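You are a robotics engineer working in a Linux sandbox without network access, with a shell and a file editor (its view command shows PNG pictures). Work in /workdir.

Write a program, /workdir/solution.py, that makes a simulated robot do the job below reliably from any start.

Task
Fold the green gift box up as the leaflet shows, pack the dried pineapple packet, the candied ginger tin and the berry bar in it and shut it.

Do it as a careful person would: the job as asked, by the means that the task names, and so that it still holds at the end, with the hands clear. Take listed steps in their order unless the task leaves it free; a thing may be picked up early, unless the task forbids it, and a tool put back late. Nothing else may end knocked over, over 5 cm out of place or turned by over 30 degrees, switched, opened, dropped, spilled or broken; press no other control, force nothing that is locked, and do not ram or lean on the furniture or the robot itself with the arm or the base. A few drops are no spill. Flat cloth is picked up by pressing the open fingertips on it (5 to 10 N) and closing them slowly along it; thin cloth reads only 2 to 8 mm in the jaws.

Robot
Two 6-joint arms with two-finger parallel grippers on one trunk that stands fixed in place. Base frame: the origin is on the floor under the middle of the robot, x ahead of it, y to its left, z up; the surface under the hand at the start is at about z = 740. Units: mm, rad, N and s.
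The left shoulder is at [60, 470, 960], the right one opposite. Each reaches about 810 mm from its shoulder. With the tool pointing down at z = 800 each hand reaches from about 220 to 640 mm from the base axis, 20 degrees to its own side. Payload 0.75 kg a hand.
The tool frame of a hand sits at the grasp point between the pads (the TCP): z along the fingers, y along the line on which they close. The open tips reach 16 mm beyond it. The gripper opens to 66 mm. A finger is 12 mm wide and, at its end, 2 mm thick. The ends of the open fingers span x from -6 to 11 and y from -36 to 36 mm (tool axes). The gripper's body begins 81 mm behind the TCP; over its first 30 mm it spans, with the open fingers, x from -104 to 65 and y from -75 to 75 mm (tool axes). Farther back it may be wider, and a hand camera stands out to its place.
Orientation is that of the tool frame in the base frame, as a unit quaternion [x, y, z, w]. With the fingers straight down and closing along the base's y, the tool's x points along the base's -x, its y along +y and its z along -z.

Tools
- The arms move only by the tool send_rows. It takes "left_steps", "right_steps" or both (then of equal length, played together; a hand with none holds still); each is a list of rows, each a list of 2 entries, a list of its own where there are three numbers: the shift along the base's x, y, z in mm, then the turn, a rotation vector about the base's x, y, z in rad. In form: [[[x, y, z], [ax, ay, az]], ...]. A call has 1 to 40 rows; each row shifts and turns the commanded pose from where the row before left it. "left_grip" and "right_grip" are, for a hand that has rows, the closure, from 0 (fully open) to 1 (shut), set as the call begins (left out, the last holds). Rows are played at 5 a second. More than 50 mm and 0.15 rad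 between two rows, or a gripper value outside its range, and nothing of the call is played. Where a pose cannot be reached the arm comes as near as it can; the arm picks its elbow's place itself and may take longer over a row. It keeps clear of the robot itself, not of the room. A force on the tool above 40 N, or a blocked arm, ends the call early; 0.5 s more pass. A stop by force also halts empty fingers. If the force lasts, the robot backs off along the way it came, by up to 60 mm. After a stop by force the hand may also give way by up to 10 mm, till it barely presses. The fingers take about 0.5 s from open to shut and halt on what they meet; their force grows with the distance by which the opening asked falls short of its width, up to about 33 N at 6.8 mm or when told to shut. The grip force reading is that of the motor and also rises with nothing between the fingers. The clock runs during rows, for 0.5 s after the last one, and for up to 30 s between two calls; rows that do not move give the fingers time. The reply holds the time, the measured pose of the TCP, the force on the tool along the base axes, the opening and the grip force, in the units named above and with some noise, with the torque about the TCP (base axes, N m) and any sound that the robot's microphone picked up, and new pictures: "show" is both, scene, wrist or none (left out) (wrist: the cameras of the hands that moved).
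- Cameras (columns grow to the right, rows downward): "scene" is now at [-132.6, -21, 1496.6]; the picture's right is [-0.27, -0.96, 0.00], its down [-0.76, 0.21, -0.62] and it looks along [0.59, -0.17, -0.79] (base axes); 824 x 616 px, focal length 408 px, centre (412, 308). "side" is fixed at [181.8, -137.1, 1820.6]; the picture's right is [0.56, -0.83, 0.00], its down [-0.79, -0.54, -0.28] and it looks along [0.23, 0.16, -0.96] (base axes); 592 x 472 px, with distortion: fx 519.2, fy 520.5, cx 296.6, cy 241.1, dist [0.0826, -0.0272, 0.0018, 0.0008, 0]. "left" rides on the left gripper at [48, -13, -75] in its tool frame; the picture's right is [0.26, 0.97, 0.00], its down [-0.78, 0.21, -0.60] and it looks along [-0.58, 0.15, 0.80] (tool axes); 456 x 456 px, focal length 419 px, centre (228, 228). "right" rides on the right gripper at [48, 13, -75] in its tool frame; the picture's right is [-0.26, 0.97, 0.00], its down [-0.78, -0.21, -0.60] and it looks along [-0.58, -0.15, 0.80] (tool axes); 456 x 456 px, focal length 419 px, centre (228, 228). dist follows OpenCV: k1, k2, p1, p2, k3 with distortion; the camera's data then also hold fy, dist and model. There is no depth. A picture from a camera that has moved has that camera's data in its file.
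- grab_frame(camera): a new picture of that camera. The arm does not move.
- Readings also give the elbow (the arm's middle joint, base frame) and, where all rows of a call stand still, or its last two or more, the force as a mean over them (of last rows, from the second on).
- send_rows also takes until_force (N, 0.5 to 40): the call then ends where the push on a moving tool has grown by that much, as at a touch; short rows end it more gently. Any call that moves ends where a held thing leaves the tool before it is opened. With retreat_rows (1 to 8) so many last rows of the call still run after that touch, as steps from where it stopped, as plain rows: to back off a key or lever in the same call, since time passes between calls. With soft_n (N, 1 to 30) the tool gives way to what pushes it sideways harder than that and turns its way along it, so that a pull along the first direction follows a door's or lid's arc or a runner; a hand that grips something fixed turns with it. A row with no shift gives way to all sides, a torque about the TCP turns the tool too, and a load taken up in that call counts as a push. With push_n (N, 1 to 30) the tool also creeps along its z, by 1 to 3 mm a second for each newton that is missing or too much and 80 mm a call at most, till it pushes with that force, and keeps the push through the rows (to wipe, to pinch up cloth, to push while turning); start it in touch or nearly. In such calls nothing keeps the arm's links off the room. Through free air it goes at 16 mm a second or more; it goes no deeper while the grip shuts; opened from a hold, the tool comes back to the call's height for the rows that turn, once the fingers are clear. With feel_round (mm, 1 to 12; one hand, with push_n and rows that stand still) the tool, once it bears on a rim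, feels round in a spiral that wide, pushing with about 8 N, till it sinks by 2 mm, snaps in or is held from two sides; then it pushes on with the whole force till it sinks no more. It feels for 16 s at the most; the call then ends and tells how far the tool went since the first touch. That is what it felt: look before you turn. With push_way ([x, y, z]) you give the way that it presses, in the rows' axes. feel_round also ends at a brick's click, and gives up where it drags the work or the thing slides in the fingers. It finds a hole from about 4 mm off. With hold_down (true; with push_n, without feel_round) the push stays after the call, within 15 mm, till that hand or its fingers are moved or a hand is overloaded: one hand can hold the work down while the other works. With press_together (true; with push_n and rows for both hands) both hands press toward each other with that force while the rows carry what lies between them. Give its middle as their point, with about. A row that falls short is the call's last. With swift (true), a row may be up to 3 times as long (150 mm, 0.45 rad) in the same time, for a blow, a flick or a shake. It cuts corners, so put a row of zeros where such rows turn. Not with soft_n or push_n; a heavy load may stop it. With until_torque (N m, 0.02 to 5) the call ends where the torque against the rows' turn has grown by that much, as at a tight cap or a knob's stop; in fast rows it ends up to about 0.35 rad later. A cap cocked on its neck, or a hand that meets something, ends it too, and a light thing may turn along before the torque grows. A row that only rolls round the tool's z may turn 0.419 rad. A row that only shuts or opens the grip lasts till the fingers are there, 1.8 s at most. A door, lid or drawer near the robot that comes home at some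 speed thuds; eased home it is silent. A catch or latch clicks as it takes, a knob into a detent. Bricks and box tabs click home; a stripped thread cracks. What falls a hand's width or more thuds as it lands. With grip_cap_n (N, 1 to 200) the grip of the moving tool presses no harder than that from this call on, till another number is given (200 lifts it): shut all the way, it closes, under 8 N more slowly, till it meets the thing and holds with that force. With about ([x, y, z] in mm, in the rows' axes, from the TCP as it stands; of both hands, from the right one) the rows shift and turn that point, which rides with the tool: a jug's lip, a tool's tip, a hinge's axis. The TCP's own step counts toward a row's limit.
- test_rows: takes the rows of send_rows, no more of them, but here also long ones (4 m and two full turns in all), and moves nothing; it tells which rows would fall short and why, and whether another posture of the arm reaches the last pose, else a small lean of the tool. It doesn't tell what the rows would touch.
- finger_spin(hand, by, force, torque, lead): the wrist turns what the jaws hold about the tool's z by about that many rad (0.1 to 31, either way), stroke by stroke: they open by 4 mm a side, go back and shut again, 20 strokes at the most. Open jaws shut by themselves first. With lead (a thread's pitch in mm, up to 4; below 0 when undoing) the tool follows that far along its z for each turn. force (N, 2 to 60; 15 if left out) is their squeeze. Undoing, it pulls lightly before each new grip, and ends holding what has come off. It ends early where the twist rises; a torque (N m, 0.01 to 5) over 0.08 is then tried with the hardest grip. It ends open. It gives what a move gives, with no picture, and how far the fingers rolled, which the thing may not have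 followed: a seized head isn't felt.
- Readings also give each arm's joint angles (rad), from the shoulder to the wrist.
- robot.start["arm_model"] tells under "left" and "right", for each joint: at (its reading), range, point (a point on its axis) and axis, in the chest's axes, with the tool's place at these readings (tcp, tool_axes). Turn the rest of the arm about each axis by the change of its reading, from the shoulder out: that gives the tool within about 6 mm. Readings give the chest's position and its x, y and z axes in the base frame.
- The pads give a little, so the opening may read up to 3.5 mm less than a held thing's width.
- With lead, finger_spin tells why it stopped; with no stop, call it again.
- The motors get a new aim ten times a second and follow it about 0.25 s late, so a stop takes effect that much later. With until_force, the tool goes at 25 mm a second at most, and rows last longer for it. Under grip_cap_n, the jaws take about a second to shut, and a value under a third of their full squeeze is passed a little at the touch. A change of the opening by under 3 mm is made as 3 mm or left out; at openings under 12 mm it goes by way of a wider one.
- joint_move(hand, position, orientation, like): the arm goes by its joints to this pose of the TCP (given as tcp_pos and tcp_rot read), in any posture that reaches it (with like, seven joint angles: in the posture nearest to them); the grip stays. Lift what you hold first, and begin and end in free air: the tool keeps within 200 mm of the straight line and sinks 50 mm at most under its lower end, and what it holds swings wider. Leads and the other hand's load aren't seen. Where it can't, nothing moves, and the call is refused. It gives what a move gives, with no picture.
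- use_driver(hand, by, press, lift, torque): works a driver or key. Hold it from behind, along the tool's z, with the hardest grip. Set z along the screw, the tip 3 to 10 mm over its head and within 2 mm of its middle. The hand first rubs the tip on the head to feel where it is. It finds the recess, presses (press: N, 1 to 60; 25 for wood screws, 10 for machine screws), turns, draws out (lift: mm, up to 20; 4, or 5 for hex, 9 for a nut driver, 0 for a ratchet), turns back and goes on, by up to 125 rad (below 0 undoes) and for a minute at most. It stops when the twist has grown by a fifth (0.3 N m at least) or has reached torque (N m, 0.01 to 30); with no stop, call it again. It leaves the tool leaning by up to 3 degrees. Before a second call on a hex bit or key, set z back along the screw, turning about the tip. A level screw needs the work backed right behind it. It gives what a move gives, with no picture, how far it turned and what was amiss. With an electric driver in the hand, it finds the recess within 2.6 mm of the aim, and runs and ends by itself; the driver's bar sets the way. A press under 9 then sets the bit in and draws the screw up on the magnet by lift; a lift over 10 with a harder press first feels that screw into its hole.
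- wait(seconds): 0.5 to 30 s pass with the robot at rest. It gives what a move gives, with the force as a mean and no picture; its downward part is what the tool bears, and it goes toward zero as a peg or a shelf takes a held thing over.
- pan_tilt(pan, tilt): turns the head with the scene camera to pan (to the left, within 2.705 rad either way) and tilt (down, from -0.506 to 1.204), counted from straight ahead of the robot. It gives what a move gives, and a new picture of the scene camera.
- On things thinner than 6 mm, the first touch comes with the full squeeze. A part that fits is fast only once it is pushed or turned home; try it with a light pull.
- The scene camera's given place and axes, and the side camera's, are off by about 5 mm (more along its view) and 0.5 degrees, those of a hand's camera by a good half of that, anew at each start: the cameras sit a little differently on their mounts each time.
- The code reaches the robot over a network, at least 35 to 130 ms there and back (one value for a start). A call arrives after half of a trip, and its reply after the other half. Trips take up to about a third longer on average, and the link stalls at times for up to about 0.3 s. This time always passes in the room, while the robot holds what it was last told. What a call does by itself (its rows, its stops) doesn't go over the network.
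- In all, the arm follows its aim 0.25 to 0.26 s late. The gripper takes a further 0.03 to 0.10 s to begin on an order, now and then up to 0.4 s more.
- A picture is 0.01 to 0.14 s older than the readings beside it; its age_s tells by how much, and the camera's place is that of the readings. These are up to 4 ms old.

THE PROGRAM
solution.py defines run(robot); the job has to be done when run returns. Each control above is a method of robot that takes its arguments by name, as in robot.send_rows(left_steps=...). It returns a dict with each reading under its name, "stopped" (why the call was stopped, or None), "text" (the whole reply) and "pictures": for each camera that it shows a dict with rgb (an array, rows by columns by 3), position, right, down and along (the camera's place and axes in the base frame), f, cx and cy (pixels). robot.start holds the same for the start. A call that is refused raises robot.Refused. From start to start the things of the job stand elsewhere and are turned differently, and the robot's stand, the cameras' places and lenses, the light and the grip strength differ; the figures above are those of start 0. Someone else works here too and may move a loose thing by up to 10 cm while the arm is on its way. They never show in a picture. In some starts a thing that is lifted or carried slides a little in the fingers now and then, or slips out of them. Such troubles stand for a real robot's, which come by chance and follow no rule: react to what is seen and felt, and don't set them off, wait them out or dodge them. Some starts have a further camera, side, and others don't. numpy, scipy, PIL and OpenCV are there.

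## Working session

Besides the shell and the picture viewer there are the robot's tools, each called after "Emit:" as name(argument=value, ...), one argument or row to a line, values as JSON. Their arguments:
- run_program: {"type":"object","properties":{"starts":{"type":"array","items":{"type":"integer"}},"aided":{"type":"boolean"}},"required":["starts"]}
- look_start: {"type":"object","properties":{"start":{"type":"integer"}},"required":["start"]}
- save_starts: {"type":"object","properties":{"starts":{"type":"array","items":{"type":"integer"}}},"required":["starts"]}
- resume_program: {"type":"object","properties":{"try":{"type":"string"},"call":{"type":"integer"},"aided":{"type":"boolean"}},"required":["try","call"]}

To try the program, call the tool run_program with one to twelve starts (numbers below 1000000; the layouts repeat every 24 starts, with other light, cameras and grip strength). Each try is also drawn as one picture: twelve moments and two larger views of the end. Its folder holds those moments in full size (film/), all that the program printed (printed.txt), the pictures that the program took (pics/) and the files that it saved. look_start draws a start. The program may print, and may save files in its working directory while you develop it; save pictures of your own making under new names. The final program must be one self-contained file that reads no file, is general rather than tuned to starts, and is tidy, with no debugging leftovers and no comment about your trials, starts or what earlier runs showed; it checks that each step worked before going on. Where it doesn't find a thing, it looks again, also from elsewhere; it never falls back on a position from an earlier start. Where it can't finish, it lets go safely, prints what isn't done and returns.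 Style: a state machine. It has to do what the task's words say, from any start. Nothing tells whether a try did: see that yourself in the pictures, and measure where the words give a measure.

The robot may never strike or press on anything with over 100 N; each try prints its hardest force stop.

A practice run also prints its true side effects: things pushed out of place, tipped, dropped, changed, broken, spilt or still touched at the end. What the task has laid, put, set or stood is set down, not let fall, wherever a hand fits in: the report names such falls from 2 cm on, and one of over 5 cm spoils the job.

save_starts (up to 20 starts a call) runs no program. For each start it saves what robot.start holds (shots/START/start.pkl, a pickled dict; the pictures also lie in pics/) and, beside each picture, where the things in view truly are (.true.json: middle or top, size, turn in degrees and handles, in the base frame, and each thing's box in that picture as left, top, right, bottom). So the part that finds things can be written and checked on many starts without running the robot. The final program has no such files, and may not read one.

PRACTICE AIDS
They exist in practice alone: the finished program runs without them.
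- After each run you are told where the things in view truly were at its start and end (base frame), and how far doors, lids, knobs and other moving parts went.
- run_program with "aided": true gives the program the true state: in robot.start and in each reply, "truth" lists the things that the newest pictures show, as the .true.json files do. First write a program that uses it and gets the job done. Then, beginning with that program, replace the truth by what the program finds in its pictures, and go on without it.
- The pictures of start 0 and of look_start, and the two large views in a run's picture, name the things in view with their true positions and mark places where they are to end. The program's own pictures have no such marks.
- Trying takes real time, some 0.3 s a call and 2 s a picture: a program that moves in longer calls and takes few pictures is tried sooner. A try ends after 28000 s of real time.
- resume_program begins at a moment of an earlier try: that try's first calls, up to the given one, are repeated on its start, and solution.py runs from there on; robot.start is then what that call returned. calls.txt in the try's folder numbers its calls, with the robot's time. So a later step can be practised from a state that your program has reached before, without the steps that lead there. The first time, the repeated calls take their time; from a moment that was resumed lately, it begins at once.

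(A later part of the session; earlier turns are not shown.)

```bash
cd /workdir && cat src/46_align.py src/47_fold.py src/90_exp.py; cat mk.sh last.sh dry.py lib.py
```

```text
# ---------------------------------------------------------------- bringing the blank to the work place

MIDDLE = vec(0, 50)  # of the flat blank, in the box's frame
BLANK_POINTS = Box((0, 0, 0)).surface()[:, :2]
CORE_POINTS = BLANK_POINTS[RIM_TREE.query(BLANK_POINTS)[0] > 16]
FACING = -90 * DEG   # the yaw at which the box's front faces the robot


def with_middle(x, y, yaw):
    """The place at which the blank has its middle at (x, y)."""
    return np.r_[vec(x, y) - rz(yaw)[:2, :2] @ MIDDLE, yaw]


def between(a, b):
    """Places from one to another, each given as the blank's middle and its yaw."""
    count = 2 + int(max(np.linalg.norm((b - a)[:2]) / 9, abs(b - a)[2] / 0.06))
    return [with_middle(*(a + (b - a) * t)) for t in np.linspace(0, 1, count)]


class Aligner(Packer):
    """Clears the work place and drags the flat blank there."""

    def stage(self, name):
        """Where the box is to stand for a stage of the work, so that both arms reach it."""
        shift = np.mean([arm.error[6:8] for arm in self.arms.values()], axis=0)
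        if name == "flat":
            return np.r_[max(386 + shift[0], self.bench.near_edge + 92), -85 + shift[1], FACING]
        if name == "walls":
            for y in range(-20, -46, -5):
                place = np.r_[shift + (378, y), FACING]
                if self.bench.room(to_table(rectangle(378, -46, 46), place)).min() > 25:
                    break
            return place
        return np.r_[shift + (368, 38), FACING]

    def route(self):
        """Legs, each a list of places, on which the blank meets the fewest things on its way to the work place."""
        goal = self.stage("flat")
        start = np.r_[to_table(MIDDLE, self.box.place), self.box.place[2]]
        end = np.r_[to_table(MIDDLE, goal), start[2] + wrap(goal[2] - start[2])]
        best = np.inf, None
        for x, y in [start[:2], end[:2]] + list(itertools.product(range(385, 480, 15), range(-200, -70, 20))):
            first, second = vec(x, y, start[2]), vec(x, y, end[2])
            for keys in ([start, first, end], [start, first, second, end]) if y > -215 else []:
                legs = [between(a, b) for a, b in zip(keys, keys[1:]) if abs((b - a) / (6, 6, 2 * DEG)).max() > 1]
                legs = legs or [between(start, end)]
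                rims = np.array([to_table(RIM[::24], place) for leg in legs for place in leg])
                room = np.minimum(self.bench.room(rims), rims[..., 0] - 170).min(1)
                cost = 15 * np.maximum(min(20, room[0] + 2) - room, 0).mean() + 40 * len(legs) + 2 * len(rims)
                for name, place in self.goods.items():
                    cost += 12 * np.clip(22 - outside(SHAPE[name], to_local(rims, place)).min(), 0, 22)
                cost += 0.4 * max(0, y + 130) * min(1, abs(end[2] - start[2])) * bool(self.in_the_way(legs[-1][-1:]))
                if cost < best[0]:
                    best = cost, legs
        return best[1]

    def keep_clear(self, places):
        """The table's points that the blank passes over, and those that the half-folded box will need."""
        upright = Box(self.stage("walls"), {"front": 90, "back": 85, "lid": -85})
        low = upright.surface()
        low = low[low[:, 2] < TABLE + 30, :2]
        return cKDTree(np.vstack([low] + [to_table(BLANK_POINTS, place) for place in places[::2] + places[-1:]]))

    def in_the_way(self, places):
        clear = self.keep_clear(places)
        return [name for name, place in self.goods.items() if clear.query(good_surface(name, place)[:, :2])[0].min() < 7]

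    def make_room(self, names, places):
        """Put one of the goods that lie in the way aside."""
        clear = self.keep_clear(places)
        for name in sorted(names, key=lambda name: not self.free_grasps(name, self.goods[name])):
            grasps = self.free_grasps(name, self.see_good(name))
            if not grasps:
                return self.draw_nearer(name)
            found = self.find_parking(name, grasps, clear)
            if found:
                trace("park", name, self.goods[name], found[1])
                self.pick(name, found[0])
                return self.set_down(name, *found)
        raise Failed("there is no room to put the goods aside")

    def drag_blank(self, leg):
        """Drag the blank along as much of a leg as the hands can follow; only both hands can turn it."""
        turning = abs(leg[-1][2] - leg[0][2]) > 1.5 * DEG
        for count in sorted({min(len(leg), n) for n in (20 if turning else 30, 13, 8, 4)}, reverse=True):
            places, poses, hands = leg[:count], {}, np.zeros((0, 3))
            tracks = np.array([to_table(CORE_POINTS, place) for place in places])
            offset = to_local(tracks[count // 2], np.r_[to_table(MIDDLE, places[count // 2]), 0])
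            for name in HANDS if turning else [RIGHT]:
                paths = []
                for wish in ((-20, 135), (-50, 100)) if name == LEFT else ((0, -110 * turning), (-50, -70)):
                    distance = np.linalg.norm(offset - wish, axis=1) + 1000 * (tracks[..., 0].min(0) < self.bench.near_edge + 15)
                    paths.append([np.r_[point, TABLE + CARD] for point in tracks[:, np.argmin(distance)]])
                poses[name] = self.pressing_poses(name, paths, self.things(), hands)
                if poses[name] is None:
                    break
                hands = self.swept(name, poses[name], 0)
            else:
                self.drag(poses, 12)
                self.box = Box(places[-1])
                return self.park(*poses)
        raise Failed("the hands cannot drag the flat box")


# ---------------------------------------------------------------- folding the tray

WING = "right wing"
WING_PINCH = (110, 132, (-1, 0), 14, 1)


class Folder(Aligner):
    """The steps that turn the flat blank into an open tray."""

    def hold_lid(self, shapes, hands):
        self.hold_down(LEFT, [(-45, 150), (-55, 125), (-60, 80)], 14, shapes, hands)

    def scoop_wing(self, push=8.0, gap=30):
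        """Lift the lid's wing off the table: one finger presses against its edge and takes it up by friction."""
        box, R = self.box.bent({WING: 0}), self.box.tool(0, 75, 90)
        inward = box.way(-1, 0)
        beside = R[:, 1] * np.sign(R[:, 1] @ inward) * gap / 2
        edge = box.point(119.2, 160, 0, WING)
        tip = np.r_[(edge + beside)[:2], TABLE + tip_drop(R, gap)]
        start = tip - 3 * inward
        self.hold_lid([self.box], self.swept(RIGHT, [(start, R), (start + box.way(-60, 0, 45), R)], gap))
        self.reach(RIGHT, start + 22 * UP, R, gap)
        self.slide(RIGHT, start + 3 * UP)
        self.settle(RIGHT)
        self.stroke(RIGHT, [(start, R, -UP * force) for force in (0, 2, 4)])
        tip[2] = self.arms[RIGHT].tip()[2]
        steps = [(tip, R, inward * push * t - (4 + 3 * t) * UP) for t in np.linspace(0, 1, 5)]
        steps += [(tip, R, inward * push - force * UP) for force in (5, 3, 1.5)]
        for angle in (0, 3, 7, 12, 18, 26, 34, 42, 50, 58, 66):
            shape = box.bent({WING: angle})
            load = inward * np.interp(angle, (12, 30, 60), (push, 5, 2)) + min(angle / 4, 2.5) * shape.way(0, 0, 1, WING)
            steps.append((shape.point(119.2, 160, 0, WING) + tip - edge, R, load))
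        self.stroke(RIGHT, steps)
        self.stroke(RIGHT, unloaded([(steps[-1][0] + 5 * UP, R), (steps[-1][0] + 22 * UP - 15 * inward, R)]))
        self.lift_off(LEFT)
        self.box = box.bent({WING: 30})

    def sweep(self, panel, x, y, R, face, upto, hold):
        """Fold a flap that already stands off the table, pushing its free edge (x, y) with the side of the fingers.

        At the angle face the flap lies along that side; from there on the fingertips push behind it."""
        def pose(angle, off=0.0):
            flap = self.box.bent({panel: max(angle, face)})
            edge = self.box.bent({panel: angle}).point(x, y, 0, panel)
            tip = edge - flap.way(*(12 * vec(*PANELS[panel][2])), 2.5 + off, panel)
            return np.r_[tip[:2], max(tip[2], TABLE + 3.5 + tip_drop(R, 0))], R

        def push(angle):
            return np.interp(angle, (upto - 20, upto), (2, 4)) * self.box.bent({panel: max(angle, face - 30)}).way(0, 0, 1, panel)

        first = self.box.angles[panel]
        angles = np.linspace(first, upto, 2 + int(abs(upto - first) / 9))
        hold(self.box.bending({panel: upto}), self.swept(RIGHT, [pose(angle) for angle in angles], 0))
        self.reach(RIGHT, *pose(first, 7), 0)
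        self.stroke(RIGHT, [(*pose(first), ZERO)] + [(*pose(angle), push(angle)) for angle in angles])
        self.dwell()
        self.stroke(RIGHT, unloaded([pose(angle, 3) for angle in np.linspace(upto, upto / 2, 7)[1:]] + [pose(upto / 2, 14)]))
        self.lift_off(LEFT)
        self.box = self.box.bent({panel: 0.57 * upto})

    def raise_wing(self):
        self.sweep(WING, 119.2, 160, self.box.tool(0, 60, 90), 84, 112, self.hold_lid)

    def crease_front(self):
        """Hold the front wall down and lift all the rest by the wing, so that the wall stands off the table afterwards."""
        start = self.box.bent({"front": 0}, "front")
        up = start.bending({"front": 56, "lid": -39}, step=4)
        self.hold_down(LEFT, [(-25, -80), (-50, -80), (-50, -70)], 10, up,
                       self.swept(RIGHT, [shape.pinch(WING, *WING_PINCH) for shape in up], 10))
        self.take(RIGHT, self.box.pinch(WING, *WING_PINCH), 28)
        self.follow(RIGHT, WING, WING_PINCH, up, 1.5 * UP)
        self.dwell(3)
        self.lift_off(LEFT, 12)
        self.slide(LEFT, self.now(LEFT)[0] + start.way(-20, -50, 50))
        self.follow(RIGHT, WING, WING_PINCH, up[-1].bending({"front": 0, "lid": 0, "back": 21}, step=4))
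        self.leave(RIGHT)
        self.box = self.box.bent({"front": 30, "back": 12})

    def raise_back(self):
        """Fold the back wall in by the wing; the lid bends back and stays level, out of the way."""
        up = self.box.bending({"back": 75, "lid": -60}, {"back": 165, "lid": -150}, step=10)
        down = up[-1].bending({"back": 95, "lid": -75}, step=15)
        self.hold_down(LEFT, [(-25, -10), (-50, -20), (-65, -25)], 14, up,
                       self.swept(RIGHT, [shape.pinch(WING, *WING_PINCH) for shape in up], 10))
        self.take(RIGHT, self.box.pinch(WING, *WING_PINCH), 28)
        self.stroke(RIGHT, [(*shape.pinch(WING, *WING_PINCH), 3 * shape.way(0, 0, 1, "back")) for shape in up])
        self.dwell(12)
        self.follow(RIGHT, WING, WING_PINCH, down)
        self.leave(RIGHT)
        self.lift_off(LEFT)
        self.box = self.box.bent({"back": 80, "lid": -80})

    def raise_front(self):
        self.sweep("front", 45, -101, self.box.tool(-90, 65, 0), 97, 155,
                   lambda shapes, hands: self.hold_down(LEFT, [(-30, 22), (-55, 22), (-110, 20)], 10, shapes, hands))

    def shift_by_front(self):
        """Slide the box by its front wall to where both hands can work on its sides."""
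        shapes = self.box.sliding(self.stage("walls"))
        pinch = self.best_pinch(RIGHT, "front", [(x, -101, (a, 1), 16, flip) for x in (35, 55) for a in (0, -0.25)
                                                 for flip in (1, -1)], shapes)
        self.take(RIGHT, self.box.pinch("front", *pinch), 28)
        self.follow(RIGHT, "front", pinch, shapes)
        self.settle(RIGHT)
        self.leave(RIGHT)

    def fold_ear(self, name, wall):
        """Pinch an ear from above and twist it round its crease, well past square."""
        panel, g, end = f"{name} {wall} ear", SIGN[name], 1 if wall == "back" else -1
        upright = self.box.bent({wall: 90})
        inward = upright.bending({panel: 152})
        back = inward[-1].bending({panel: 94}, step=9)
        pinch = self.best_pinch(name, panel, [(118 * g, 90 * end, (-a * g, -end), 12, flip)
                                              for a in (0.17, 0.05) for flip in (1, -1)], inward + back)
        self.hold_down(OTHER[name], [(-160 * g, 0), (-115 * g, 0)], 10, [self.box],
                       self.swept(name, [shape.pinch(panel, *pinch) for shape in inward], 24))
        self.take(name, self.box.pinch(panel, *pinch), 28)
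        angle = self.box.angles[wall]
        self.follow(name, panel, pinch, inward, -UP)
        self.dwell()
        self.follow(name, panel, pinch, back, -UP)
        self.leave(name)
        self.lift_off(OTHER[name])
        self.box = self.box.bent({wall: angle, panel: 90})

    def crease_side(self, name):
        """Roll the box over on its side wall, so that the wall stands off the table afterwards."""
        g, outer = SIGN[name], name + " outer"
        up = self.box.bent({outer: 0}, outer).bending({outer: 50}, step=6)
        down = up[::-1] + up[0].bending({"front": 93}, step=2)
        pinch = self.best_pinch(name, "front", [(x * g, -101, (a * g, 1), 20, flip) for x in (35, 50) for a in (0.27, 0.1)
                                                for flip in (1, -1)], up + down)
        self.take(name, self.box.pinch("front", *pinch), 32)
        self.follow(name, "front", pinch, up, -2 * UP)
        self.dwell(3)
        self.follow(name, "front", pinch, down, -2 * UP)
        self.leave(name)
        self.box = self.box.bent({outer: 24})

    def astride(self, name, x, z, lean, gap):
        """Pose of jaws across a side wall, the outer finger's end at (x, z), the hand leaning outward."""
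        g = SIGN[name]
        R = rot(self.box.way(1, 0) * np.interp(lean, (7, 25), (20, 4)) * DEG) @ self.box.tool(90 - 90 * g, 90 - lean, 90 * g)
        return self.box.point(g * x, 0, z) + R[:, 1] * np.sign(R[:, 1] @ self.box.way(g, 0)) * gap / 2, R

    def roll_wall(self, name, gap=32):
        """Push a side wall up and roll its inner wall over the ears, ending astride of both."""
        g, outer, top, inner = SIGN[name], name + " outer", name + " top", name + " inner"

        def behind(angle, off=0):
            z = max(20, 104 * np.sin(angle * DEG) - np.interp(angle, (20, 90), (12, 27)))
            return self.astride(name, 85.2 + 104 * np.cos(angle * DEG) + off, z, np.interp(angle, (20, 90), (32, 25)), gap)

        first = self.box.angles[outer]
        self.reach(name, *behind(first, 8), gap)
        self.stroke(name, [(*behind(angle), self.box.way(-1.5 * g, 0)) for angle in np.linspace(first, 90, 10)])
        steps = []
        for shape in self.box.bent({outer: 90, top: 0, inner: 0}).bending({top: 45, inner: 45}, step=8)[1:]:
            x, _, z = self.box.local(shape.point(g * 162, 0, -1, inner))
            steps.append((*self.astride(name, abs(x), z, 25, gap), 3 * shape.way(0, 0, 1, inner)))
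        self.stroke(name, steps)
        self.stroke(name, [(*self.astride(name, 59 - 3 * t, 52 - 24 * t, 25 - 18 * t, gap), -3 * UP) for t in np.linspace(0, 1, 6)])
        self.box = self.box.bent({outer: 90, top: 80, inner: 70})

    def squeeze_wall(self, name, steps):
        """Narrow the jaws on a rolled wall by steps (gap, height, lean), the outer finger staying where it is."""
        for gap, z, lean in steps:
            for _ in range(3):
                try:
                    self.stroke(name, [(*self.astride(name, 86.5 - gap, z, lean, gap), -2 * UP)], gap, rest=2)
                    break
                except Stopped:
                    continue

    def fold_side(self, name):
        """Fold a side wall over its ears until it hangs inside; the other hand steadies the box."""
        other, g = OTHER[name], SIGN[name]
        first, ear = not self.locked(other), other + " back ear"
        pinch = -108 * g, 96, (-0.15 * g, -1), 16, -g

        def lean_back(*angles):
            self.follow(other, ear, pinch, [self.box.bent({"back": angle, ear: 90}) for angle in angles], -4 * UP)

        if first:
            self.take(other, self.box.pinch(ear, *pinch), 28)
            lean_back(81, 81)
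        else:
            self.hold_wall(other, 20, 0)
        self.roll_wall(name)
        if first:
            self.squeeze_wall(name, ((25, 24, 4), (18, 23, 3), (12, 23, 3), (8, 23, 3)))
            lean_back(86, 91, 91)
        else:
            self.leave(other, 50)
            self.park(other)
            self.squeeze_wall(name, ((25, 22, 0), (18, 20, -6), (12, 20, -6), (8, 21, -6), (8, 22, 0)))
        self.grip(name, 0, rest=6, grip_cap_n=11)
        self.stroke(name, [(*self.astride(name, 79.5, z, 3 * first, 7), -force * UP)
                           for z, force in ((22, 6), (21, 12), (18, 14), (15, 14), (12, 14))], rest=3)
        self.stroke(name, unloaded([(self.arms[name].tip(), self.now(name)[1])]))
        self.grip(name, 24, grip_cap_n=200)
        self.slide(name, backed(self.now(name), 55)[0])
        if first:
            self.leave(other, 50)
        self.box = self.box.bent({name + " top": 88, name + " inner": 92})

    def press_side(self, name):
        """Press on a folded side wall until its tabs click into the floor."""
        g = SIGN[name]
        R = rot(self.box.way(1, 0) * 10 * DEG) @ self.box.tool(90 - 90 * g, 90, 0)
        tip = self.box.point(g * 82, 0, 51.5)
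        self.reach(name, tip + 15 * UP, R, 0)
        self.confirm_box()
        self.settle(name)
        self.stroke(name, [(tip, R, -UP * force) for force in (0, 4, 8, 12, 14)], rest=3)
        self.lift_off(name)

    def locked(self, name):
        return name in self.clicked

    def on_wall(self, box, name, lean, y):
        g = SIGN[name]
        return box.point(g * 82.6, y, 31), rot(box.way(1, 0) * lean * DEG) @ box.tool(90 - 90 * g, 90, 90 * g)

    def hold_wall(self, name, lean, y):
        """Pinch a finished side wall from above, the hand leaning toward the robot."""
        pose = self.on_wall(self.box, name, lean, y)
        self.take(name, pose, 38, 6.5)
        self.stroke(name, [(*pose, -4 * UP)])

    def shift_by_wall(self):
        shapes = self.box.sliding(self.stage("lid"))
        name = next((name for name in HANDS if self.joints(name, [self.on_wall(box, name, 20, -5) for box in shapes])), LEFT)
        self.hold_wall(name, 20, -5)
        self.stroke(name, unloaded(self.on_wall(shape, name, 20, -5) for shape in shapes))
        self.box = shapes[-1]
        self.settle(name)
        self.leave(name, 45)


# ---- experiment helpers
TRUE={'front wall':'front','back wall':'back','lid':'lid','tuck flap':'tuck'}
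SHORT={'front':'F','back':'B','lid':'Lid','tuck':'Tk'}
for s_ in HANDS:
    for a_,b_,c_ in (('front ear','front ear','FE'),('back ear','back ear','BE'),('outer wall','outer','O'),('wall top','top','T'),('inner wall','inner','I'),('lid wing','wing','W')):
        TRUE[s_+' '+a_]=s_+' '+b_;SHORT[s_+' '+b_]=s_[0]+c_
def truth_text(r):
    out=[]
    for t in r.get('truth',[]):
        n=t['name']
        if n=='green gift box': out.append('~%d,%d,%d/%d/%d'%(*t['centre'],t['yaw'],t['tilt']))
        elif n.startswith('green') and 'now' in t and abs(t['now'])>1.5: out.append('%s=%.0f'%(SHORT[TRUE[n[15:]]],t['now']))
    return ' '.join(sorted(out))
class Spy:
    def __init__(s,robot): s.robot=robot; s.start=robot.start; s.Refused=robot.Refused; s.n=0; s.last=robot.start; s.keys=set(robot.start)|{'left_mean force','right_mean force'}; s.true={}
    def __getattr__(s,name):
        f=getattr(s.robot,name)
        def call(**k):
            r=f(**k); s.last=r; s.n+=1
            for t in r.get('truth',[]): s.true[t['name']]=t
            for line in r['text'].split('\n'):
                if line.split(':')[0] not in s.keys and 'joints allow' not in line and name!='grab_frame': trace('   TEXT',s.n,line[:200])
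            return r
        return call
class Lab(Planner):
    def __init__(s,robot):
        _OUT[0]=open('out.txt','w'); super().__init__(Spy(robot)); s.k=0; s.log=[]; s.shots=[]; s.gauge=None; s.watch=True
    def play(s,goals,gaps=None,*a,**k):
        if s.watch and s.box is not None:
            for h,g in goals.items():
                o=s.arms[OTHER[h]];A=s.arms[h];gap=(gaps or {}).get(h,A.gap)
                w={'hands':min(min(A.clearance(q,gap,o.surface())) for q in g),'fixed':min(A.headroom(q) for q in g),'box':min(A.clearance(q,gap,s.box.surface())[0] for q in g[::2])}
                w={n:round(x) for n,x in w.items() if x<12}
                if w: trace('   NEAR',s.robot.n+1,h,w)
        super().play(goals,gaps,*a,**k)
    def note(s,r):
        super().note(r)
        s.log.append({h:(a.command.copy(),a.q.copy(),a.force.copy(),np.array(r[h+'_torque']),a.load.copy(),a.goal.copy()) for h,a in s.arms.items()});return r
    def park(s,name):
        a=s.arms[name]; p,R=a.pose()
        if p[2]<930: s.go(name,(vec(p[0],p[1],930)-30*R[:,2]*vec(1,1,0),R))
        s.play({name:s.swing(name,a.solve(vec(270,400*a.side,1030),DOWN))})
    def head(s,x,y):
        s.note(s.robot.pan_tilt(pan=float(np.arctan2(y,x+150)),tilt=float(np.arctan2(750,np.hypot(x+140,y)))))
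        return s.reply['pictures']['scene']
    def calib(s,name,place):
        a=s.arms[name];rng=np.random.default_rng(3);pics=[];at,axes=a.camera_in_tool()
        for yaw,lean in ((-1.1,0.0),(-.6,.6),(0,0.1),(.5,.6),(1.1,0.1),(.7,.4),(0,.7),(-.6,.2)):
            for _ in range(300):
                R=rot(np.r_[rng.normal(0,.15,2)+vec(-lean*a.side,0),0])@rz(yaw+rng.normal(0,.1))@DOWN
                tg=np.r_[to_table(rng.uniform(-1,1,2)*(90,50),place),TABLE]
                p=tg-(R@axes)[:,2]*rng.uniform(240,400)-R@at;q=a.solve(p,R,.1)
                if q is not None and p[2]>860 and 240<p[0]<520 and (R@axes)[2,2]<-.6: break
            else: continue
            s.play({name:s.swing(name,q)},{name:OPEN},rest=2,show='wrist');pics.append(s.reply['pictures'][name])
        return calibrate(a,pics,place)
    def true_place(s):
        t=s.robot.true['green gift box'];return vec(t['centre'][0],t['centre'][1],t['yaw']*DEG)
    def setup(s):
        for h in HANDS: s.park(h); s.synchronise(h)
        place=find_blank(View(s.head(400,-100)));trace('place',place,truth_text(s.reply));s.gauge=place-s.true_place()
        for h in HANDS: s.calib(h,place); s.park(h)
        s.box=Box(place)
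    def cheat(s):
        for c in ('scene','side'): s.robot.grab_frame(camera=c)
        s.box=Box(s.true_place()+s.gauge,{TRUE[n[15:]]:t['now']*DEG for n,t in s.robot.true.items() if n.startswith('green') and 'now' in t})
        trace('CHEAT',s.box.place[:2],round(s.box.place[2]/DEG),' '.join('%s=%.0f'%(SHORT[n],s.box.angles[n]/DEG) for n in CREASES if abs(s.box.angles[n])>1.5*DEG))
        return s.box
    def B(s,p): return np.round(s.box.local(p)+(0,0,CARD/2),1)
    def st(s,name,tag=''):
        a=s.arms[name];trace(tag,name[0],s.B(a.tip(a.goal)),'is',s.B(a.tip()),'F',np.round(rz(-s.box.place[2])@a.force),'n',s.robot.n,truth_text(s.reply))
    def snap(s,tag,cams=('scene','side')):
        for c in cams:
            r=s.robot.grab_frame(camera=c);p=r['pictures'][c];im=p['rgb'][...,::-1]
            s.shots.append(dict(tag=tag,cam=c,pic=p,truth=r.get('truth'),true=dict(s.robot.true),q={h:a.q.copy() for h,a in s.arms.items()},gap={h:a.gap for h,a in s.arms.items()},place=s.box.place.copy(),gauge=s.gauge))
            if c in('scene','side'):
                u,v=np.int32(View(p).project(s.box.point(0,30,30)));im=cv2.copyMakeBorder(im,200,200,200,200,0)[v+200-114:v+200+114,u+200-114:u+200+114];im=cv2.resize(im,None,fx=2,fy=2,interpolation=cv2.INTER_CUBIC)
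            im=cv2.convertScaleAbs(im,alpha=1.35);cv2.imwrite('s%02d_%s.png'%(s.k,tag),im);s.k+=1
    def keep(s,tag):
        pickle.dump(dict(arms={h:dict(a.__dict__) for h,a in s.arms.items()},place=s.box.place,angles=s.box.angles,n=s.robot.n,gauge=s.gauge,true=s.robot.true),open('state_%s.pkl'%tag,'wb'));trace('KEEP',tag,'call',s.robot.n)
    def load(s,run,tag):
        d=pickle.load(open('/workdir/runs/%s/state_%s.pkl'%(run,tag),'rb'));s.box=Box(d['place'],d.get('angles'));s.robot.n=d['n'];s.robot.true=d.get('true',{})
        s.gauge=d.get('gauge',d['place']-vec(368,4,-112*DEG))
        for h in HANDS: s.arms[h].__dict__.update({'strained':d['arms'][h]['goal']}|d['arms'][h])
def run(robot):
    if 'left' not in robot.start.get('pictures',{}) or 'right' not in robot.start['pictures']:
        st=pickle.load(open('/workdir/shots/12/start.pkl','rb'));robot.start.update({k:v for k,v in st.items() if k not in robot.start or k=='pictures'})
    s=Work(robot)
    try: exp(s)
    except Exception:
        import traceback; e=sys.exc_info();trace('FAIL',repr(e[1])[:200],[(f.name,f.lineno) for f in traceback.extract_tb(e[2])][1:])
        try: s.snap('fail')
        except Exception: pass
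    pickle.dump(dict(shots=s.shots,log=s.log,arms={h:dict(a.__dict__) for h,a in s.arms.items()}),open('shots.pkl','wb'))
#!/bin/bash
cd /workdir; cat src/[0-4]*.py src/90_exp.py src/95_work.py - > solution.py; python3 -m py_compile solution.py
#!/bin/bash
cd /workdir; D=${2:-$(ls -d runs/* | tail -1)}; echo $D; cut -c1-260 $D/out.txt
rm -f v/a.png; ls $D/s[0-9]*.png >/dev/null 2>&1 && python3 mp.py v/a.png 4 ${1:-0.8} 0 $D/s[0-9]*.png
# kinematic dry run of solution.py's exp
import sys,os,pickle
exec(open('/workdir/solution.py').read());os.makedirs('/tmp/dry',exist_ok=True);os.chdir('/tmp/dry')
class Fake:
    start=pickle.load(open('/workdir/shots/12/start.pkl','rb'));Refused=KeyError
    def wait(s,**k): return s.start
class Dry(Work):
    def send(s,commands,gaps=None,*a,**k):
        for h in commands: s.arms[h].q=s.arms[h].goal;s.arms[h].command=commands[h][-1]
        for h,g in (gaps or {}).items(): s.arms[h].gap=g
        s.robot.n+=1
    def note(s,r): return r
    def cheat(s): return s.box
    def snap(s,*a): pass
    def st(s,*a): pass
    def synchronise(s,h): pass
s=Dry(Fake());_OUT[0]=sys.stdout
if len(sys.argv)>1: exec(open('/workdir/'+sys.argv[1]).read())
else: exp(s)
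import glob,pickle,sys
exec(''.join(open(f).read() for f in sorted(glob.glob('/workdir/src/[0-4]*.py'))))
def arms_of(d):
    st=pickle.load(open('/workdir/shots/12/start.pkl','rb'));A={h:Arm(h,st) for h in HANDS}
    for h in HANDS: A[h].__dict__.update(d['arms'][h])
    return A
def views_of(d):
    A=arms_of(d);return [View(x['pic'],A[x['cam']].camera(x['pic']) if x['cam'] in HANDS else None) for x in d['shots']]
def tile(ims,cols,out='v/a.png',sc=1):
    ims=[cv2.resize(np.uint8(i),None,fx=sc,fy=sc,interpolation=cv2.INTER_AREA if sc<1 else cv2.INTER_CUBIC) for i in ims]
    H=max(i.shape[0] for i in ims);W=max(i.shape[1] for i in ims);ims=[cv2.copyMakeBorder(i,0,H-i.shape[0],0,W-i.shape[1],0) for i in ims]
    while len(ims)%cols: ims.append(np.zeros_like(ims[0]))
    cv2.imwrite('/workdir/'+out,np.vstack([np.hstack(ims[i:i+cols]) for i in range(0,len(ims),cols)])[...,::-1])
```

```bash
cd /workdir && cat src/95_work.py
```

```text
L,R_='left','right'
ZERO=np.zeros(3)
class Work(Lab):
    def lowest(s,R,gap):
        f=FINGER_SURFACE[:4]+(0,gap/2,0)-TIP
        return -(np.vstack([f,f*(1,-1,1)])@R.T)[:,2].min()
    def stroke(s,name,steps,gap=None,counter=0,**k):
        """steps: (tip, R, load)"""
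        a=s.arms[name];G=[a.solve(*at_tip(t,R)) for t,R,_ in steps]
        if any(q is None for q in G) or abs(np.diff([a.goal]+G,axis=0)).max()>1: raise Failed('out of reach %s'%[q is not None for q in G])
        goals,loads={name:G},{name:[l for _,_,l in steps]}
        if counter:
            o=s.arms[OTHER[name]];goals[o.name]=[o.goal]*len(G);loads[o.name]=[o.load*UP-counter*l*(1,1,0) for _,_,l in steps]
        s.play(goals,None if gap is None else {name:gap},loads=loads,**k)
    def now(s,name):
        a=s.arms[name];return a.tip(a.goal),a.pose(a.goal)[1]
    def hold(s,name,point,R,force=12):
        tip=point+UP*(s.lowest(R,0)+CARD/2)
        s.reach(name,tip+UP*22,R,0)
        s.stroke(name,[(tip+UP*h,R,-UP*f*force) for h,f in ((12,0),(5,0),(2,0),(0,0),(0,.3),(0,.6),(0,1))])
    def release(s,name,up=22):
        tip,R=s.now(name);load=s.arms[name].load*(1,1,0)
        s.stroke(name,[(tip,R,load),(tip+UP*up/2,R,load),(tip+UP*up,R,ZERO)])
    def leaning(s,name,tip,el,roll=0):
        d=SHOULDER[name]-tip
        return Box((0,0,0)).tool(np.arctan2(d[1],d[0])/DEG,el,roll)
    def drag(s,place,points,force=15,step=4):
        b=s.box;turn=wrap(place[2]-b.place[2]);n=1+int(max(np.linalg.norm(Box(place).point(*p)-b.point(*p)) for p in points.values())/step)
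        boxes=[Box(np.r_[b.place[:2]+(place[:2]-b.place[:2])*t,b.place[2]+turn*t]) for t in np.linspace(0,1,n+1)]
        G={}
        for h,pt in points.items():
            for el in (88,75,60,50):
                R=s.leaning(h,b.point(*pt),el);up=UP*(s.lowest(R,0)+CARD/2)
                G[h]=[s.arms[h].solve(*at_tip(x.point(*pt)+up,R)) for x in boxes]
                if all(q is not None for q in G[h]): break
            s.hold(h,b.point(*pt),R,8)
        for h,pt in points.items(): s.arms[h].load=s.arms[h].load+0.3*force*unit(boxes[-1].point(*pt)-b.point(*pt))
        s.play(G,rest=2,push_n=force,push_way=[0,0,-1])
        for h in points: s.release(h,35);s.synchronise(h)
    def scoop(s,name,panel,x,y,R,P=7,N=3,lift=2.5,passes=(32,80),gap=20,counter=.5):
        a=s.arms[name];b=s.box.bent({n:0 for n in [panel]});out=PANELS[panel][2];inward=-b.way(*out,0,panel)
        side=R[:,1]*np.sign(R[:,1]@inward)*gap/2;edge=b.point(x,y,0,panel)
        foot=np.r_[(edge+side-3*inward)[:2],TABLE+s.lowest(R,gap)];r=(edge-b.point(*PANELS[panel][1],0,panel))@-inward
        soft=unit(np.cross(UP,foot-SHOULDER[name]));soft=soft*np.sign(soft@inward)
        def say(t): trace('  ',t,'finger',s.B(a.tip()-side),'F',np.round(rz(-b.place[2])@a.force),truth_text(s.reply))
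        s.reach(name,foot+UP*22,R,gap)
        for upto in passes:
            s.trace_tips(name,[foot+UP*12,foot+UP*4]);s.settle(name)
            s.stroke(name,[(foot+UP*2,R,ZERO),(foot,R,ZERO),(foot,R,-UP*N)],rest=1);say('down')
            s.stroke(name,[(foot,R,-N*UP+soft*P*t) for t in np.linspace(0,1,6)[1:]],counter=counter);say('load')
            s.stroke(name,[(foot,R,soft*P)],counter=counter,pace=1.5,rest=0);say('ease');steps=[]
            for t in np.r_[8:min(upto,40)+1:8]*DEG:
                along,normal=inward*np.cos(t)-UP*np.sin(t),inward*np.sin(t)+UP*np.cos(t)
                steps.append((foot+(r+3)*inward-r*along,R,(soft*P+along-inward)*np.interp(t/DEG,(24,40),(1,.6))+normal*lift))
            top,_,load=steps[-1]
            if upto>40:
                run=r*np.cos(40*DEG)-(top[2]-TABLE)/np.tan(upto*DEG)
                steps+=[(top+inward*run*t,R,load*(1-t)+inward*t) for t in np.linspace(0,1,6)[1:]]
            s.stroke(name,steps,counter=counter);say('lift');top=steps[-1][0]
            back=np.r_[(foot-inward*3)[:2],top[2]]
            s.stroke(name,[(top,R,ZERO),((top+back)/2,R,ZERO),(back,R,ZERO)],counter=counter);say('off')
    def sweep(s,name,panel,x,y,R,face,upto=155,d=12,dwell=6,behind=2.5,F=2,end=4):
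        """x,y: a point on the flap's free edge; face: the flap angle at which it lies along the finger's side"""
        b=s.box;t0=b.angles[panel]/DEG;out=PANELS[panel][2];bend=lambda t:b.bent({panel:t*DEG})
        def at(t,off=0):
            c,f=bend(t),bend(max(t,face))
            return c.point(x,y,0,panel)-d*f.way(*out,0,panel)-(behind+off)*f.way(0,0,1,panel)
        push=lambda t:bend(max(t,face-30)).way(0,0,1,panel)
        first=at(t0,5);first[2]=max(first[2],TABLE+8)
        s.reach(name,first,R,0);o=s.arms[OTHER[name]];trace('  holder clear',np.min([o.clearance(o.goal,0,(lambda p:p[p[:,2]>745])(bend(t).surface())) for t in range(40,upto,15)],0))
        s.stroke(name,[(at(t0),R,ZERO)]+[(at(t),R,np.interp(t,(upto-20,upto),(F,end))*push(t)) for t in np.linspace(t0,upto,int((upto-t0)/9)+2)]);s.st(name,'  swept')
        if dwell: s.note(s.robot.wait(seconds=dwell));s.st(name,'  dwelt')
        s.stroke(name,[(at(t,3),R,ZERO) for t in np.linspace(upto,upto*.5,7)[1:]]+[(at(upto*.5,14),R,ZERO)])
    def twist(s,name,panel,x,y,axis,upto=152,depth=12,down=3,dwell=6,lever=1,flip=None):
        b=s.box;a=s.arms[name];t0=b.angles[panel]/DEG;ts=np.linspace(t0,upto,int((upto-t0)/7)+2)
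        up=b.bent({PANELS[panel][0]:90*DEG}) if 'ear' in panel else b
        pose=lambda t,f:s.pinch_pose(up.bent({panel:t*DEG}),panel,x,y,axis,depth,f)
        for f in ([flip] if flip else (1,-1)):
            Q=[a.solve(*at_tip(*pose(t,f))) for t in ts]
            if all(q is not None for q in Q) and abs(np.diff(Q,axis=0)).max()<1: break
        else: raise Failed('no twist')
        s.pinch(name,panel,x,y,axis,depth,f)
        s.stroke(name,[(*pose(t,f),-down*UP) for t in np.r_[t0,ts]]);s.st(name,'  twisted')
        if dwell: s.note(s.robot.wait(seconds=dwell))
        s.stroke(name,[(*pose(t,f),-down*UP) for t in np.linspace(upto,upto*.62,8)[1:]]+[(*pose(upto*.62,f),ZERO)]);s.st(name,'  back')
        s.grip(name,20);tip,R=s.now(name);s.trace_tips(name,[tip-R[:,2]*(depth+22)])
    def pinch_pose(s,b,panel,x,y,axis,depth=14,flip=1):
        """tip and R for a pinch on a panel; axis: finger direction in the panel's plane"""
        R=tool_frame(b.way(*axis,0,panel),flip*b.way(0,0,1,panel))
        return b.point(x,y,0,panel)+R[:,2]*depth,R
    def best_flip(s,name,b,panel,x,y,axis,depth=14):
        a=s.arms[name];pts=s.obstacles(name);out=[]
        for f in (1,-1):
            q=a.solve(*at_tip(*s.pinch_pose(b,panel,x,y,axis,depth,f)))
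            out.append(-99 if q is None else min(a.clearance(q,20,pts)[0],a.headroom(q),40)-3*abs(q[5]))
        return (1,-1)[int(np.argmax(out))]
    def pinch(s,name,panel,x,y,axis,depth=14,flip=None,gap=24):
        b=s.box;flip=flip or s.best_flip(name,b,panel,x,y,axis,depth)
        tip,R=s.pinch_pose(b,panel,x,y,axis,depth,flip)
        s.reach(name,tip-R[:,2]*(max(depth,16)+12),R,gap);s.trace_tips(name,[tip],step=8);s.settle(name);s.grip(name,0)
        trace('  pinch',panel,'flip',flip,'gap',s.arms[name].gap,truth_text(s.reply));return flip
    def tilted(s,b,t,**ang):
        """the box with its floor raised by t about the front crease"""
        c=b.bent({k:v*DEG for k,v in ang.items()});f0=c.frame;piv=b.point(0,-50.6);T=rot(b.way(1,0)*t*DEG)
        class X:
            def way(_,*a): return T@c.way(*a)
            def point(_,*a): return piv+T@(c.point(*a)-piv)
        return X()
    def unpinch(s,name,back=34,gap=20):
        s.grip(name,gap);tip,R=s.now(name);s.trace_tips(name,[tip-R[:,2]*back])
    def shift(s,name,place,x=35):
        b=s.box;f=s.pinch(name,'front',x,-101,(0,1),16);turn=wrap(place[2]-b.place[2])
        n=2+int(max(np.linalg.norm(place[:2]-b.place[:2])/8,abs(turn)/.06))
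        s.stroke(name,[(*s.pinch_pose(Box(np.r_[b.place[:2]+(place[:2]-b.place[:2])*t,b.place[2]+turn*t],b.angles),'front',x,-101,(0,1),16,f),ZERO) for t in np.linspace(0,1,n)])
        s.settle(name);s.unpinch(name)
    def roll_onto(s,h,upto=50,depth=20,dwell=3):
        b=s.box;g=-s.arms[h].side;axis=(g*np.tan(15*DEG),1);piv=b.point(g*85.2,0)
        f=s.pinch(h,'front',g*35,-101,axis,depth);tip,R=s.pinch_pose(b,'front',g*35,-101,axis,depth,f)
        def at(t,load):
            T=rot(b.way(0,g)*t*DEG);return piv+T@(tip-piv),T@R,-UP*load
        s.stroke(h,[at(t,2) for t in np.linspace(0,upto,10)]);s.st(h,'  rolled');s.note(s.robot.wait(seconds=dwell))
        s.stroke(h,[at(t,2) for t in np.linspace(upto,0,10)]+[(*s.pinch_pose(b.bent({'front':t*DEG}),'front',g*35,-101,axis,depth,f),-3*UP) for t in (89,91,93)]);s.st(h,'  down');s.unpinch(h)
    def side_pose(s,h,x,z,lam,gap):
        b=s.box;g=-s.arms[h].side;R=rot(b.way(1,0)*np.interp(lam,(7,25),(20,4))*DEG)@b.tool(90-90*g,90-lam,90*g);y=R[:,1]*np.sign(R[:,1]@b.way(g,0))
        return b.point(g*x,0,z)+y*gap/2,R
    def side_over(s,h,gap=32):
        b=s.box;g=-s.arms[h].side;a0=b.angles[h+' outer']/DEG;P=lambda *a:s.side_pose(h,*a,gap);inward=b.way(-g,0)
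        def A(a,off=0): return P(85.2+104*np.cos(a*DEG)+off,max(20,104*np.sin(a*DEG)-np.interp(a,(20,90),(12,27))),np.interp(a,(20,90),(32,25)))
        s.reach(h,*A(a0,8),gap)
        s.stroke(h,[(*A(a),inward*1.5) for a in np.linspace(a0,90,10)]);s.st(h,'  up');steps=[]
        for phi in range(15,91,15):
            c=b.bent({h+' outer':90*DEG,h+' top':phi/2*DEG,h+' inner':phi/2*DEG});p=b.local(c.point(g*162,0,-1,h+' inner'))
            steps.append((*P(abs(p[0]),p[2],25),3*c.way(0,0,1,h+' inner')))
        s.stroke(h,steps);s.st(h,'  over')
        s.stroke(h,[(*P(np.interp(t,(0,1),(59,56)),52-24*t,25-18*t),-3*UP) for t in np.linspace(0,1,6)]);s.st(h,'  down')
    def brace(s,h,force=4):
        b=s.box;g=-s.arms[h].side;panel=h+' back ear';axis=(-.17*g,-1)
        f=s.pinch(h,panel,118*g,90,axis,14)
        s.stroke(h,[(*s.pinch_pose(b.bent({'back':t*DEG,panel:90*DEG}),panel,118*g,90,axis,14,f),-force*UP) for t in (86,91,91)]);s.st(h,'  brace')
    def squeeze(s,h,steps,F=2):
        for gap,z,lam in steps:
            for _ in range(3):
                try: s.stroke(h,[(*s.side_pose(h,86.5-max(gap,7),z,lam,max(gap,7)),-F*UP)],gap,rest=2);break
                except Stopped: pass
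            s.st(h,'  gap %.1f'%s.arms[h].gap)
    def lean_back(s,h,ts,force=4):
        b=s.box;g=-s.arms[h].side;panel=h+' back ear';axis=(.15*g,-1);f=np.sign(s.now(h)[1][:,1]@b.way(0,0,1,panel))
        s.stroke(h,[(*s.pinch_pose(b.bent({'back':t*DEG,panel:90*DEG}),panel,108*g,96,axis,16,f),-force*UP) for t in ts]);s.st(h,'  back wall')
    def side(s,h,first):
        o=OTHER[h];g=-s.arms[h].side;s.travel(o,s.parked(o));s.roll_onto(h);b=s.cheat();s.travel(h,s.parked(h))
        if first: s.pinch(o,o+' back ear',-108*g,96,(-.15*g,-1),16,-g);s.lean_back(o,(81,81),4)
        else:
            tip,R=s.side_pose(o,82.6-10,30,0,20);s.reach(o,tip-R[:,2]*35,R,24);s.trace_tips(o,[tip]);s.settle(o);s.grip(o,0);s.stroke(o,[(tip,R,-UP*4)]);s.st(o,'  holds %.1f'%s.arms[o].gap)
        s.side_over(h);s.keep(h+'over')
        if first: s.squeeze(h,((25,24,4),(18,23,3),(12,23,3),(8,23,3)));s.lean_back(o,(86,91,91))
        else:
            s.unpinch(o,50,24);s.travel(o,s.parked(o));s.squeeze(h,((25,22,0),(18,20,-6),(12,20,-6),(8,21,-6),(8,22,0)))
        s.grip(h,0,rest=6,grip_cap_n=11);s.st(h,'grip %.1f %.1f'%(s.arms[h].gap,s.reply[h+'_finger_force']))
        s.stroke(h,[(*s.side_pose(h,79.5,z,3*first,7),-F*UP) for z,F in ((22,6),(21,12),(18,14),(15,14),(12,14))],rest=3);s.st(h,'slide %.1f'%s.arms[h].gap)
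        s.grip(h,24,grip_cap_n=200);s.st(h,'open');tip,R=s.now(h);s.trace_tips(h,[tip-R[:,2]*60])
        if first: s.unpinch(o,50);s.travel(o,s.parked(o))
        b=s.cheat();R=rot(b.way(1,0)*10*DEG)@b.tool(90-90*g,90,0);tip=b.point(g*82,0,51.5);s.reach(h,tip+UP*15,R,0);s.settle(h)
        s.stroke(h,[(tip,R,-UP*F) for F in (0,4,8,12,14)],rest=3);s.st(h,'press');s.release(h)
    def wall_pose(s,h,lean=20,y=-5,flip=1):
        b=s.box;g=-s.arms[h].side;return b.point(g*82.6,y,31),rot(b.way(1,0)*lean*DEG)@b.tool(90-90*g,90,90*g*flip)
    def hold_wall(s,h,*a):
        tip,R=s.wall_pose(h,*a);s.reach(h,tip-R[:,2]*38,R,24);s.trace_tips(h,[tip]);s.settle(h);s.grip(h,0);s.stroke(h,[(tip,R,-UP*4)]);s.st(h,'  holds %.1f'%s.arms[h].gap)
    def wing_pose(s,h,lid,wing,pitch,f,d=30,y=163):
        """pitch: angle of the fingers in the wing's plane; 0 = toward the wing's crease, 90 = toward the lid's crease"""
        g=-s.arms[h].side;c=s.box.bent({'lid':lid*DEG,h+' wing':wing*DEG})
        return s.pinch_pose(c,h+' wing',g*(76.5+d),y,(-g*np.cos(pitch*DEG),-np.sin(pitch*DEG)),0,f)
    def carry(s,h,place,lean=20):
        b=s.box;s.hold_wall(h,lean);turn=wrap(place[2]-b.place[2]);n=2+int(max(np.linalg.norm(place[:2]-b.place[:2])/8,abs(turn)/.06));steps=[]
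        for t in np.linspace(0,1,n):
            s.box=Box(np.r_[b.place[:2]+(place[:2]-b.place[:2])*t,b.place[2]+turn*t],b.angles);steps.append((*s.wall_pose(h,lean),ZERO))
        s.stroke(h,steps);s.settle(h);s.unpinch(h,45,24)
    def wing_path(s,h,f,keys,n=4,**k):
        keys=np.array(keys,float);s.stroke(h,[(*s.wing_pose(h,*(a+(c-a)*t),f,**k),ZERO) for a,c in zip(keys,keys[1:]) for t in np.linspace(0,1,n+1)[1:]]);s.st(h,'  wing %s'%keys[-1])
    def states(s,keys,step=7):
        """boxes along keys of crease angles in degrees"""
        out=[s.box]
        for key in keys:
            a=out[-1].angles;n=1+int(max(abs(v-a[k]/DEG) for k,v in key.items())/step);b0=out[-1]
            out+=[b0.bent({k:a[k]+(v*DEG-a[k])*t for k,v in key.items()}) for t in np.arange(1,n+1)/n]
        return out
    def merit(s,h,poses,boxes):
        a=s.arms[h];Q=[a.solve(*at_tip(*p)) for p in poses]
        if any(q is None for q in Q) or abs(np.diff(Q[1:],axis=0)).max()>.6: return -99
        o=s.arms[OTHER[h]].surface()
        return min(min(min(a.clearance(q,10,o))-12,a.clearance(q,10,b.surface())[0],a.headroom(q)+10,(q[2]-.5)*100,(q[4]-.2)*150) for q,b in list(zip(Q,boxes))[::2])
    def handle(s,h,panel,grasps,keys,dwell=None,load=ZERO,back=36):
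        B=s.states([k for k in keys if k!='dwell']);best=(-50,)
        for g in grasps:
            P=[s.pinch_pose(b,panel,*g) for b in B];R=P[0][1];Re=P[-1][1]
            m=s.merit(h,[(P[0][0]-R[:,2]*(max(g[3],16)+12),R)]+P+[(P[-1][0]-Re[:,2]*back,Re)],[B[0]]+B+[B[-1]])
            if m>best[0]: best=m,g
        if len(best)<2: raise Failed('no grasp')
        o=s.arms[OTHER[h]];trace('  holder clear',np.min([o.clearance(o.goal,0,b.surface(['lid','tuck','left wing','right wing'])) for b in B],0))
        g=best[1];trace('  grasp',panel,np.round(np.hstack(g),2),'merit',best[0]);s.pinch(h,panel,*g)
        for k in keys:
            if k=='dwell': s.note(s.robot.wait(seconds=4));continue
            B=s.states([k]);s.stroke(h,[(*s.pinch_pose(b,panel,*g),load) for b in B]);s.box=B[-1];s.st(h,'  %s'%k)
        s.unpinch(h,back,24);s.st(h,'  off')
    def wing_grasps(s,h,pitches,d=30,y=168):
        g=-s.arms[h].side
        return [(g*(76.5+d),y,(-g*np.cos(p*DEG),-np.sin(p*DEG)),0,f) for p in pitches for f in (1,-1)]
    def hold_roof(s,h,y=5,F=16,gap=7,el=45):
        g=-s.arms[h].side;b=s.box;R=b.tool(90-90*g,el,90*g);tip=b.point(g*86,y,51)+R[:,2]*gap/2;load=-UP*F+b.way(-g,0)*F*.22
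        s.reach(h,tip-R[:,2]*22,R,gap);s.trace_tips(h,[tip-R[:,2]*6]);s.settle(h);s.stroke(h,[(tip,R,load*f) for f in (0,.3,.6,1)],rest=2);s.st(h,'  roof')
    def close(s,h,d=26,gap=38,top=116,F=2.5,x=15):
        g=-s.arms[h].side;b=s.box
        def hand(el,gp,tip,which):
            R=rot(b.way(1,0)*(90-el)*DEG)@b.tool(90-90*g,78,0)@rz(np.pi*flip);front=R[:,1]*np.sign(R[:,1]@b.way(0,-1));return tip-which*front*gp/2,R
        flip=1
        def at(c,off=0,f=0):
            l,t=c.angles['lid']/DEG,c.angles['tuck']/DEG;el=min(180-l-np.arcsin(d*np.sin(t*DEG)/gap)/DEG,np.interp(l,(-10,40),(70,90)))
            return *hand(el,gap,c.point(x,200.7+d,-1-off,'tuck'),1),f*c.way(0,0,1,'tuck')
        t0=b.angles['tuck']/DEG
        s.reach(h,*at(b,16)[:2],gap);s.stroke(h,[at(b,8)]);s.settle(h);s.stroke(h,[at(b,3),at(b)])
        for k,f in (({'lid':25,'tuck':t0},.5),({'lid':45,'tuck':t0+10},1),({'lid':50,'tuck':95},F*.7),({'lid':52,'tuck':top},F),({'lid':62,'tuck':top},F),({'lid':71,'tuck':top},F)):
            B=s.states([k],5);s.stroke(h,[at(c,0,f) for c in B[1:]]);s.box=B[-1];s.st(h,'  %s'%k)
        s.snap('c');s.grip(h,62);s.st(h,'  open')
        for k,f in ((73,2),(82,3),(92,5)):
            B=s.states([{'lid':k}],4);s.stroke(h,[(*hand(np.interp(c.angles['lid']/DEG,(71,90),(72,80)),62,c.point(x,170,-1,'lid'),-1),-f*UP) for c in B[1:]],rest=2);s.box=B[-1];s.st(h,'  lid %d'%k)
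        s.note(s.robot.wait(seconds=4));s.release(h,50);s.st(h,'  off')
    def raise_lid(s,upto=15):
        h=R_;B=s.states([{'lid':upto}],8)
        def at(b,off=0,x=60,f=0):
            t=b.angles['lid']/DEG;R=b.tool(np.interp(t,(-80,0),(0,-5)),np.interp(t,(-80,0),(22,28)),0)
            return b.point(x,170,-np.interp(t,(-80,-40,0),(19,17,8))-off,'lid'),R,f*b.way(0,0,1,'lid')
        s.reach(h,*at(B[0],6,100)[:2],0);s.stroke(h,[at(B[0],6,80),at(B[0],6)]+[at(b,f=1.5) for b in B[:6]]);s.st(h,'  half')
        s.stroke(h,[at(b,f=1.5) for b in B[6:]],rest=4);s.st(h,'  up');s.box=B[-1];B=s.states([{'lid':-15}],8)
        s.stroke(h,[at(b) for b in B[1:]]+[at(B[-1],5,80),at(B[-1],5,105)]);s.st(h,'  off');s.box=s.box.bent({'lid':0})
```

```bash
cd /workdir && ls runs | tail -30 | tr '\n' ' '; ls runs/070_start12 runs/069_start12 runs/070_start12/film | head -60; cat mp.py
```

```text
047_start12 048_start12 049_start12 050_start12 051_start12 052_start12 053_start12 054_start12 055_start12 056_start12 057_start12 058_start12 059_start12 060_start12 061_start12 062_start12 063_start12 064_start12 065_start12 066_start12 067_start12 068_start12 069_start12 070_start12 071_start0 071_start1 071_start19 071_start22 071_start4 071_start7 runs/069_start12:
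calls.txt
film
film.png
out.txt
pics
printed.txt
s00_a.png
s01_a.png
s02_c.png
s03_c.png
s04_d.png
s05_d.png
s06_e.png
s07_e.png
shots.pkl
solution.py
state_lidup.pkl
state_lw.pkl
state_rw.pkl
state_tuck.pkl

runs/070_start12:
calls.txt
film
film.png
out.txt
pics
printed.txt
s00_c.png
s01_c.png
s02_e.png
s03_e.png
shots.pkl
solution.py

runs/070_start12/film:
00_730s.png
01_769s.png
02_812s.png
03_855s.png
04_902s.png
05_911s.png
06_911s.png
07_953s.png
08_966s.png
09_999s.png
10_999s.png
11_999s.png
import sys,cv2,numpy as np
# mp.py out cols scale rot files...
out=sys.argv[1];cols=int(sys.argv[2]);sc=float(sys.argv[3]);rot=int(sys.argv[4])
ims=[]
for f in sys.argv[5:]:
    im=cv2.imread(f)
    if rot: im=im[::-1,::-1].copy()
    im=cv2.resize(im,None,fx=sc,fy=sc,interpolation=cv2.INTER_CUBIC if sc>1 else cv2.INTER_AREA)
    cv2.putText(im,f.split('/')[-1][:-4],(5,18),0,0.6,(0,255,255),2)
    ims.append(im)
H=max(i.shape[0] for i in ims);W=max(i.shape[1] for i in ims)
ims=[cv2.copyMakeBorder(i,0,H-i.shape[0],0,W-i.shape[1],0) for i in ims]
while len(ims)%cols: ims.append(np.zeros_like(ims[0]))
cv2.imwrite(out,np.vstack([np.hstack(ims[i:i+cols]) for i in range(0,len(ims),cols)]))
```

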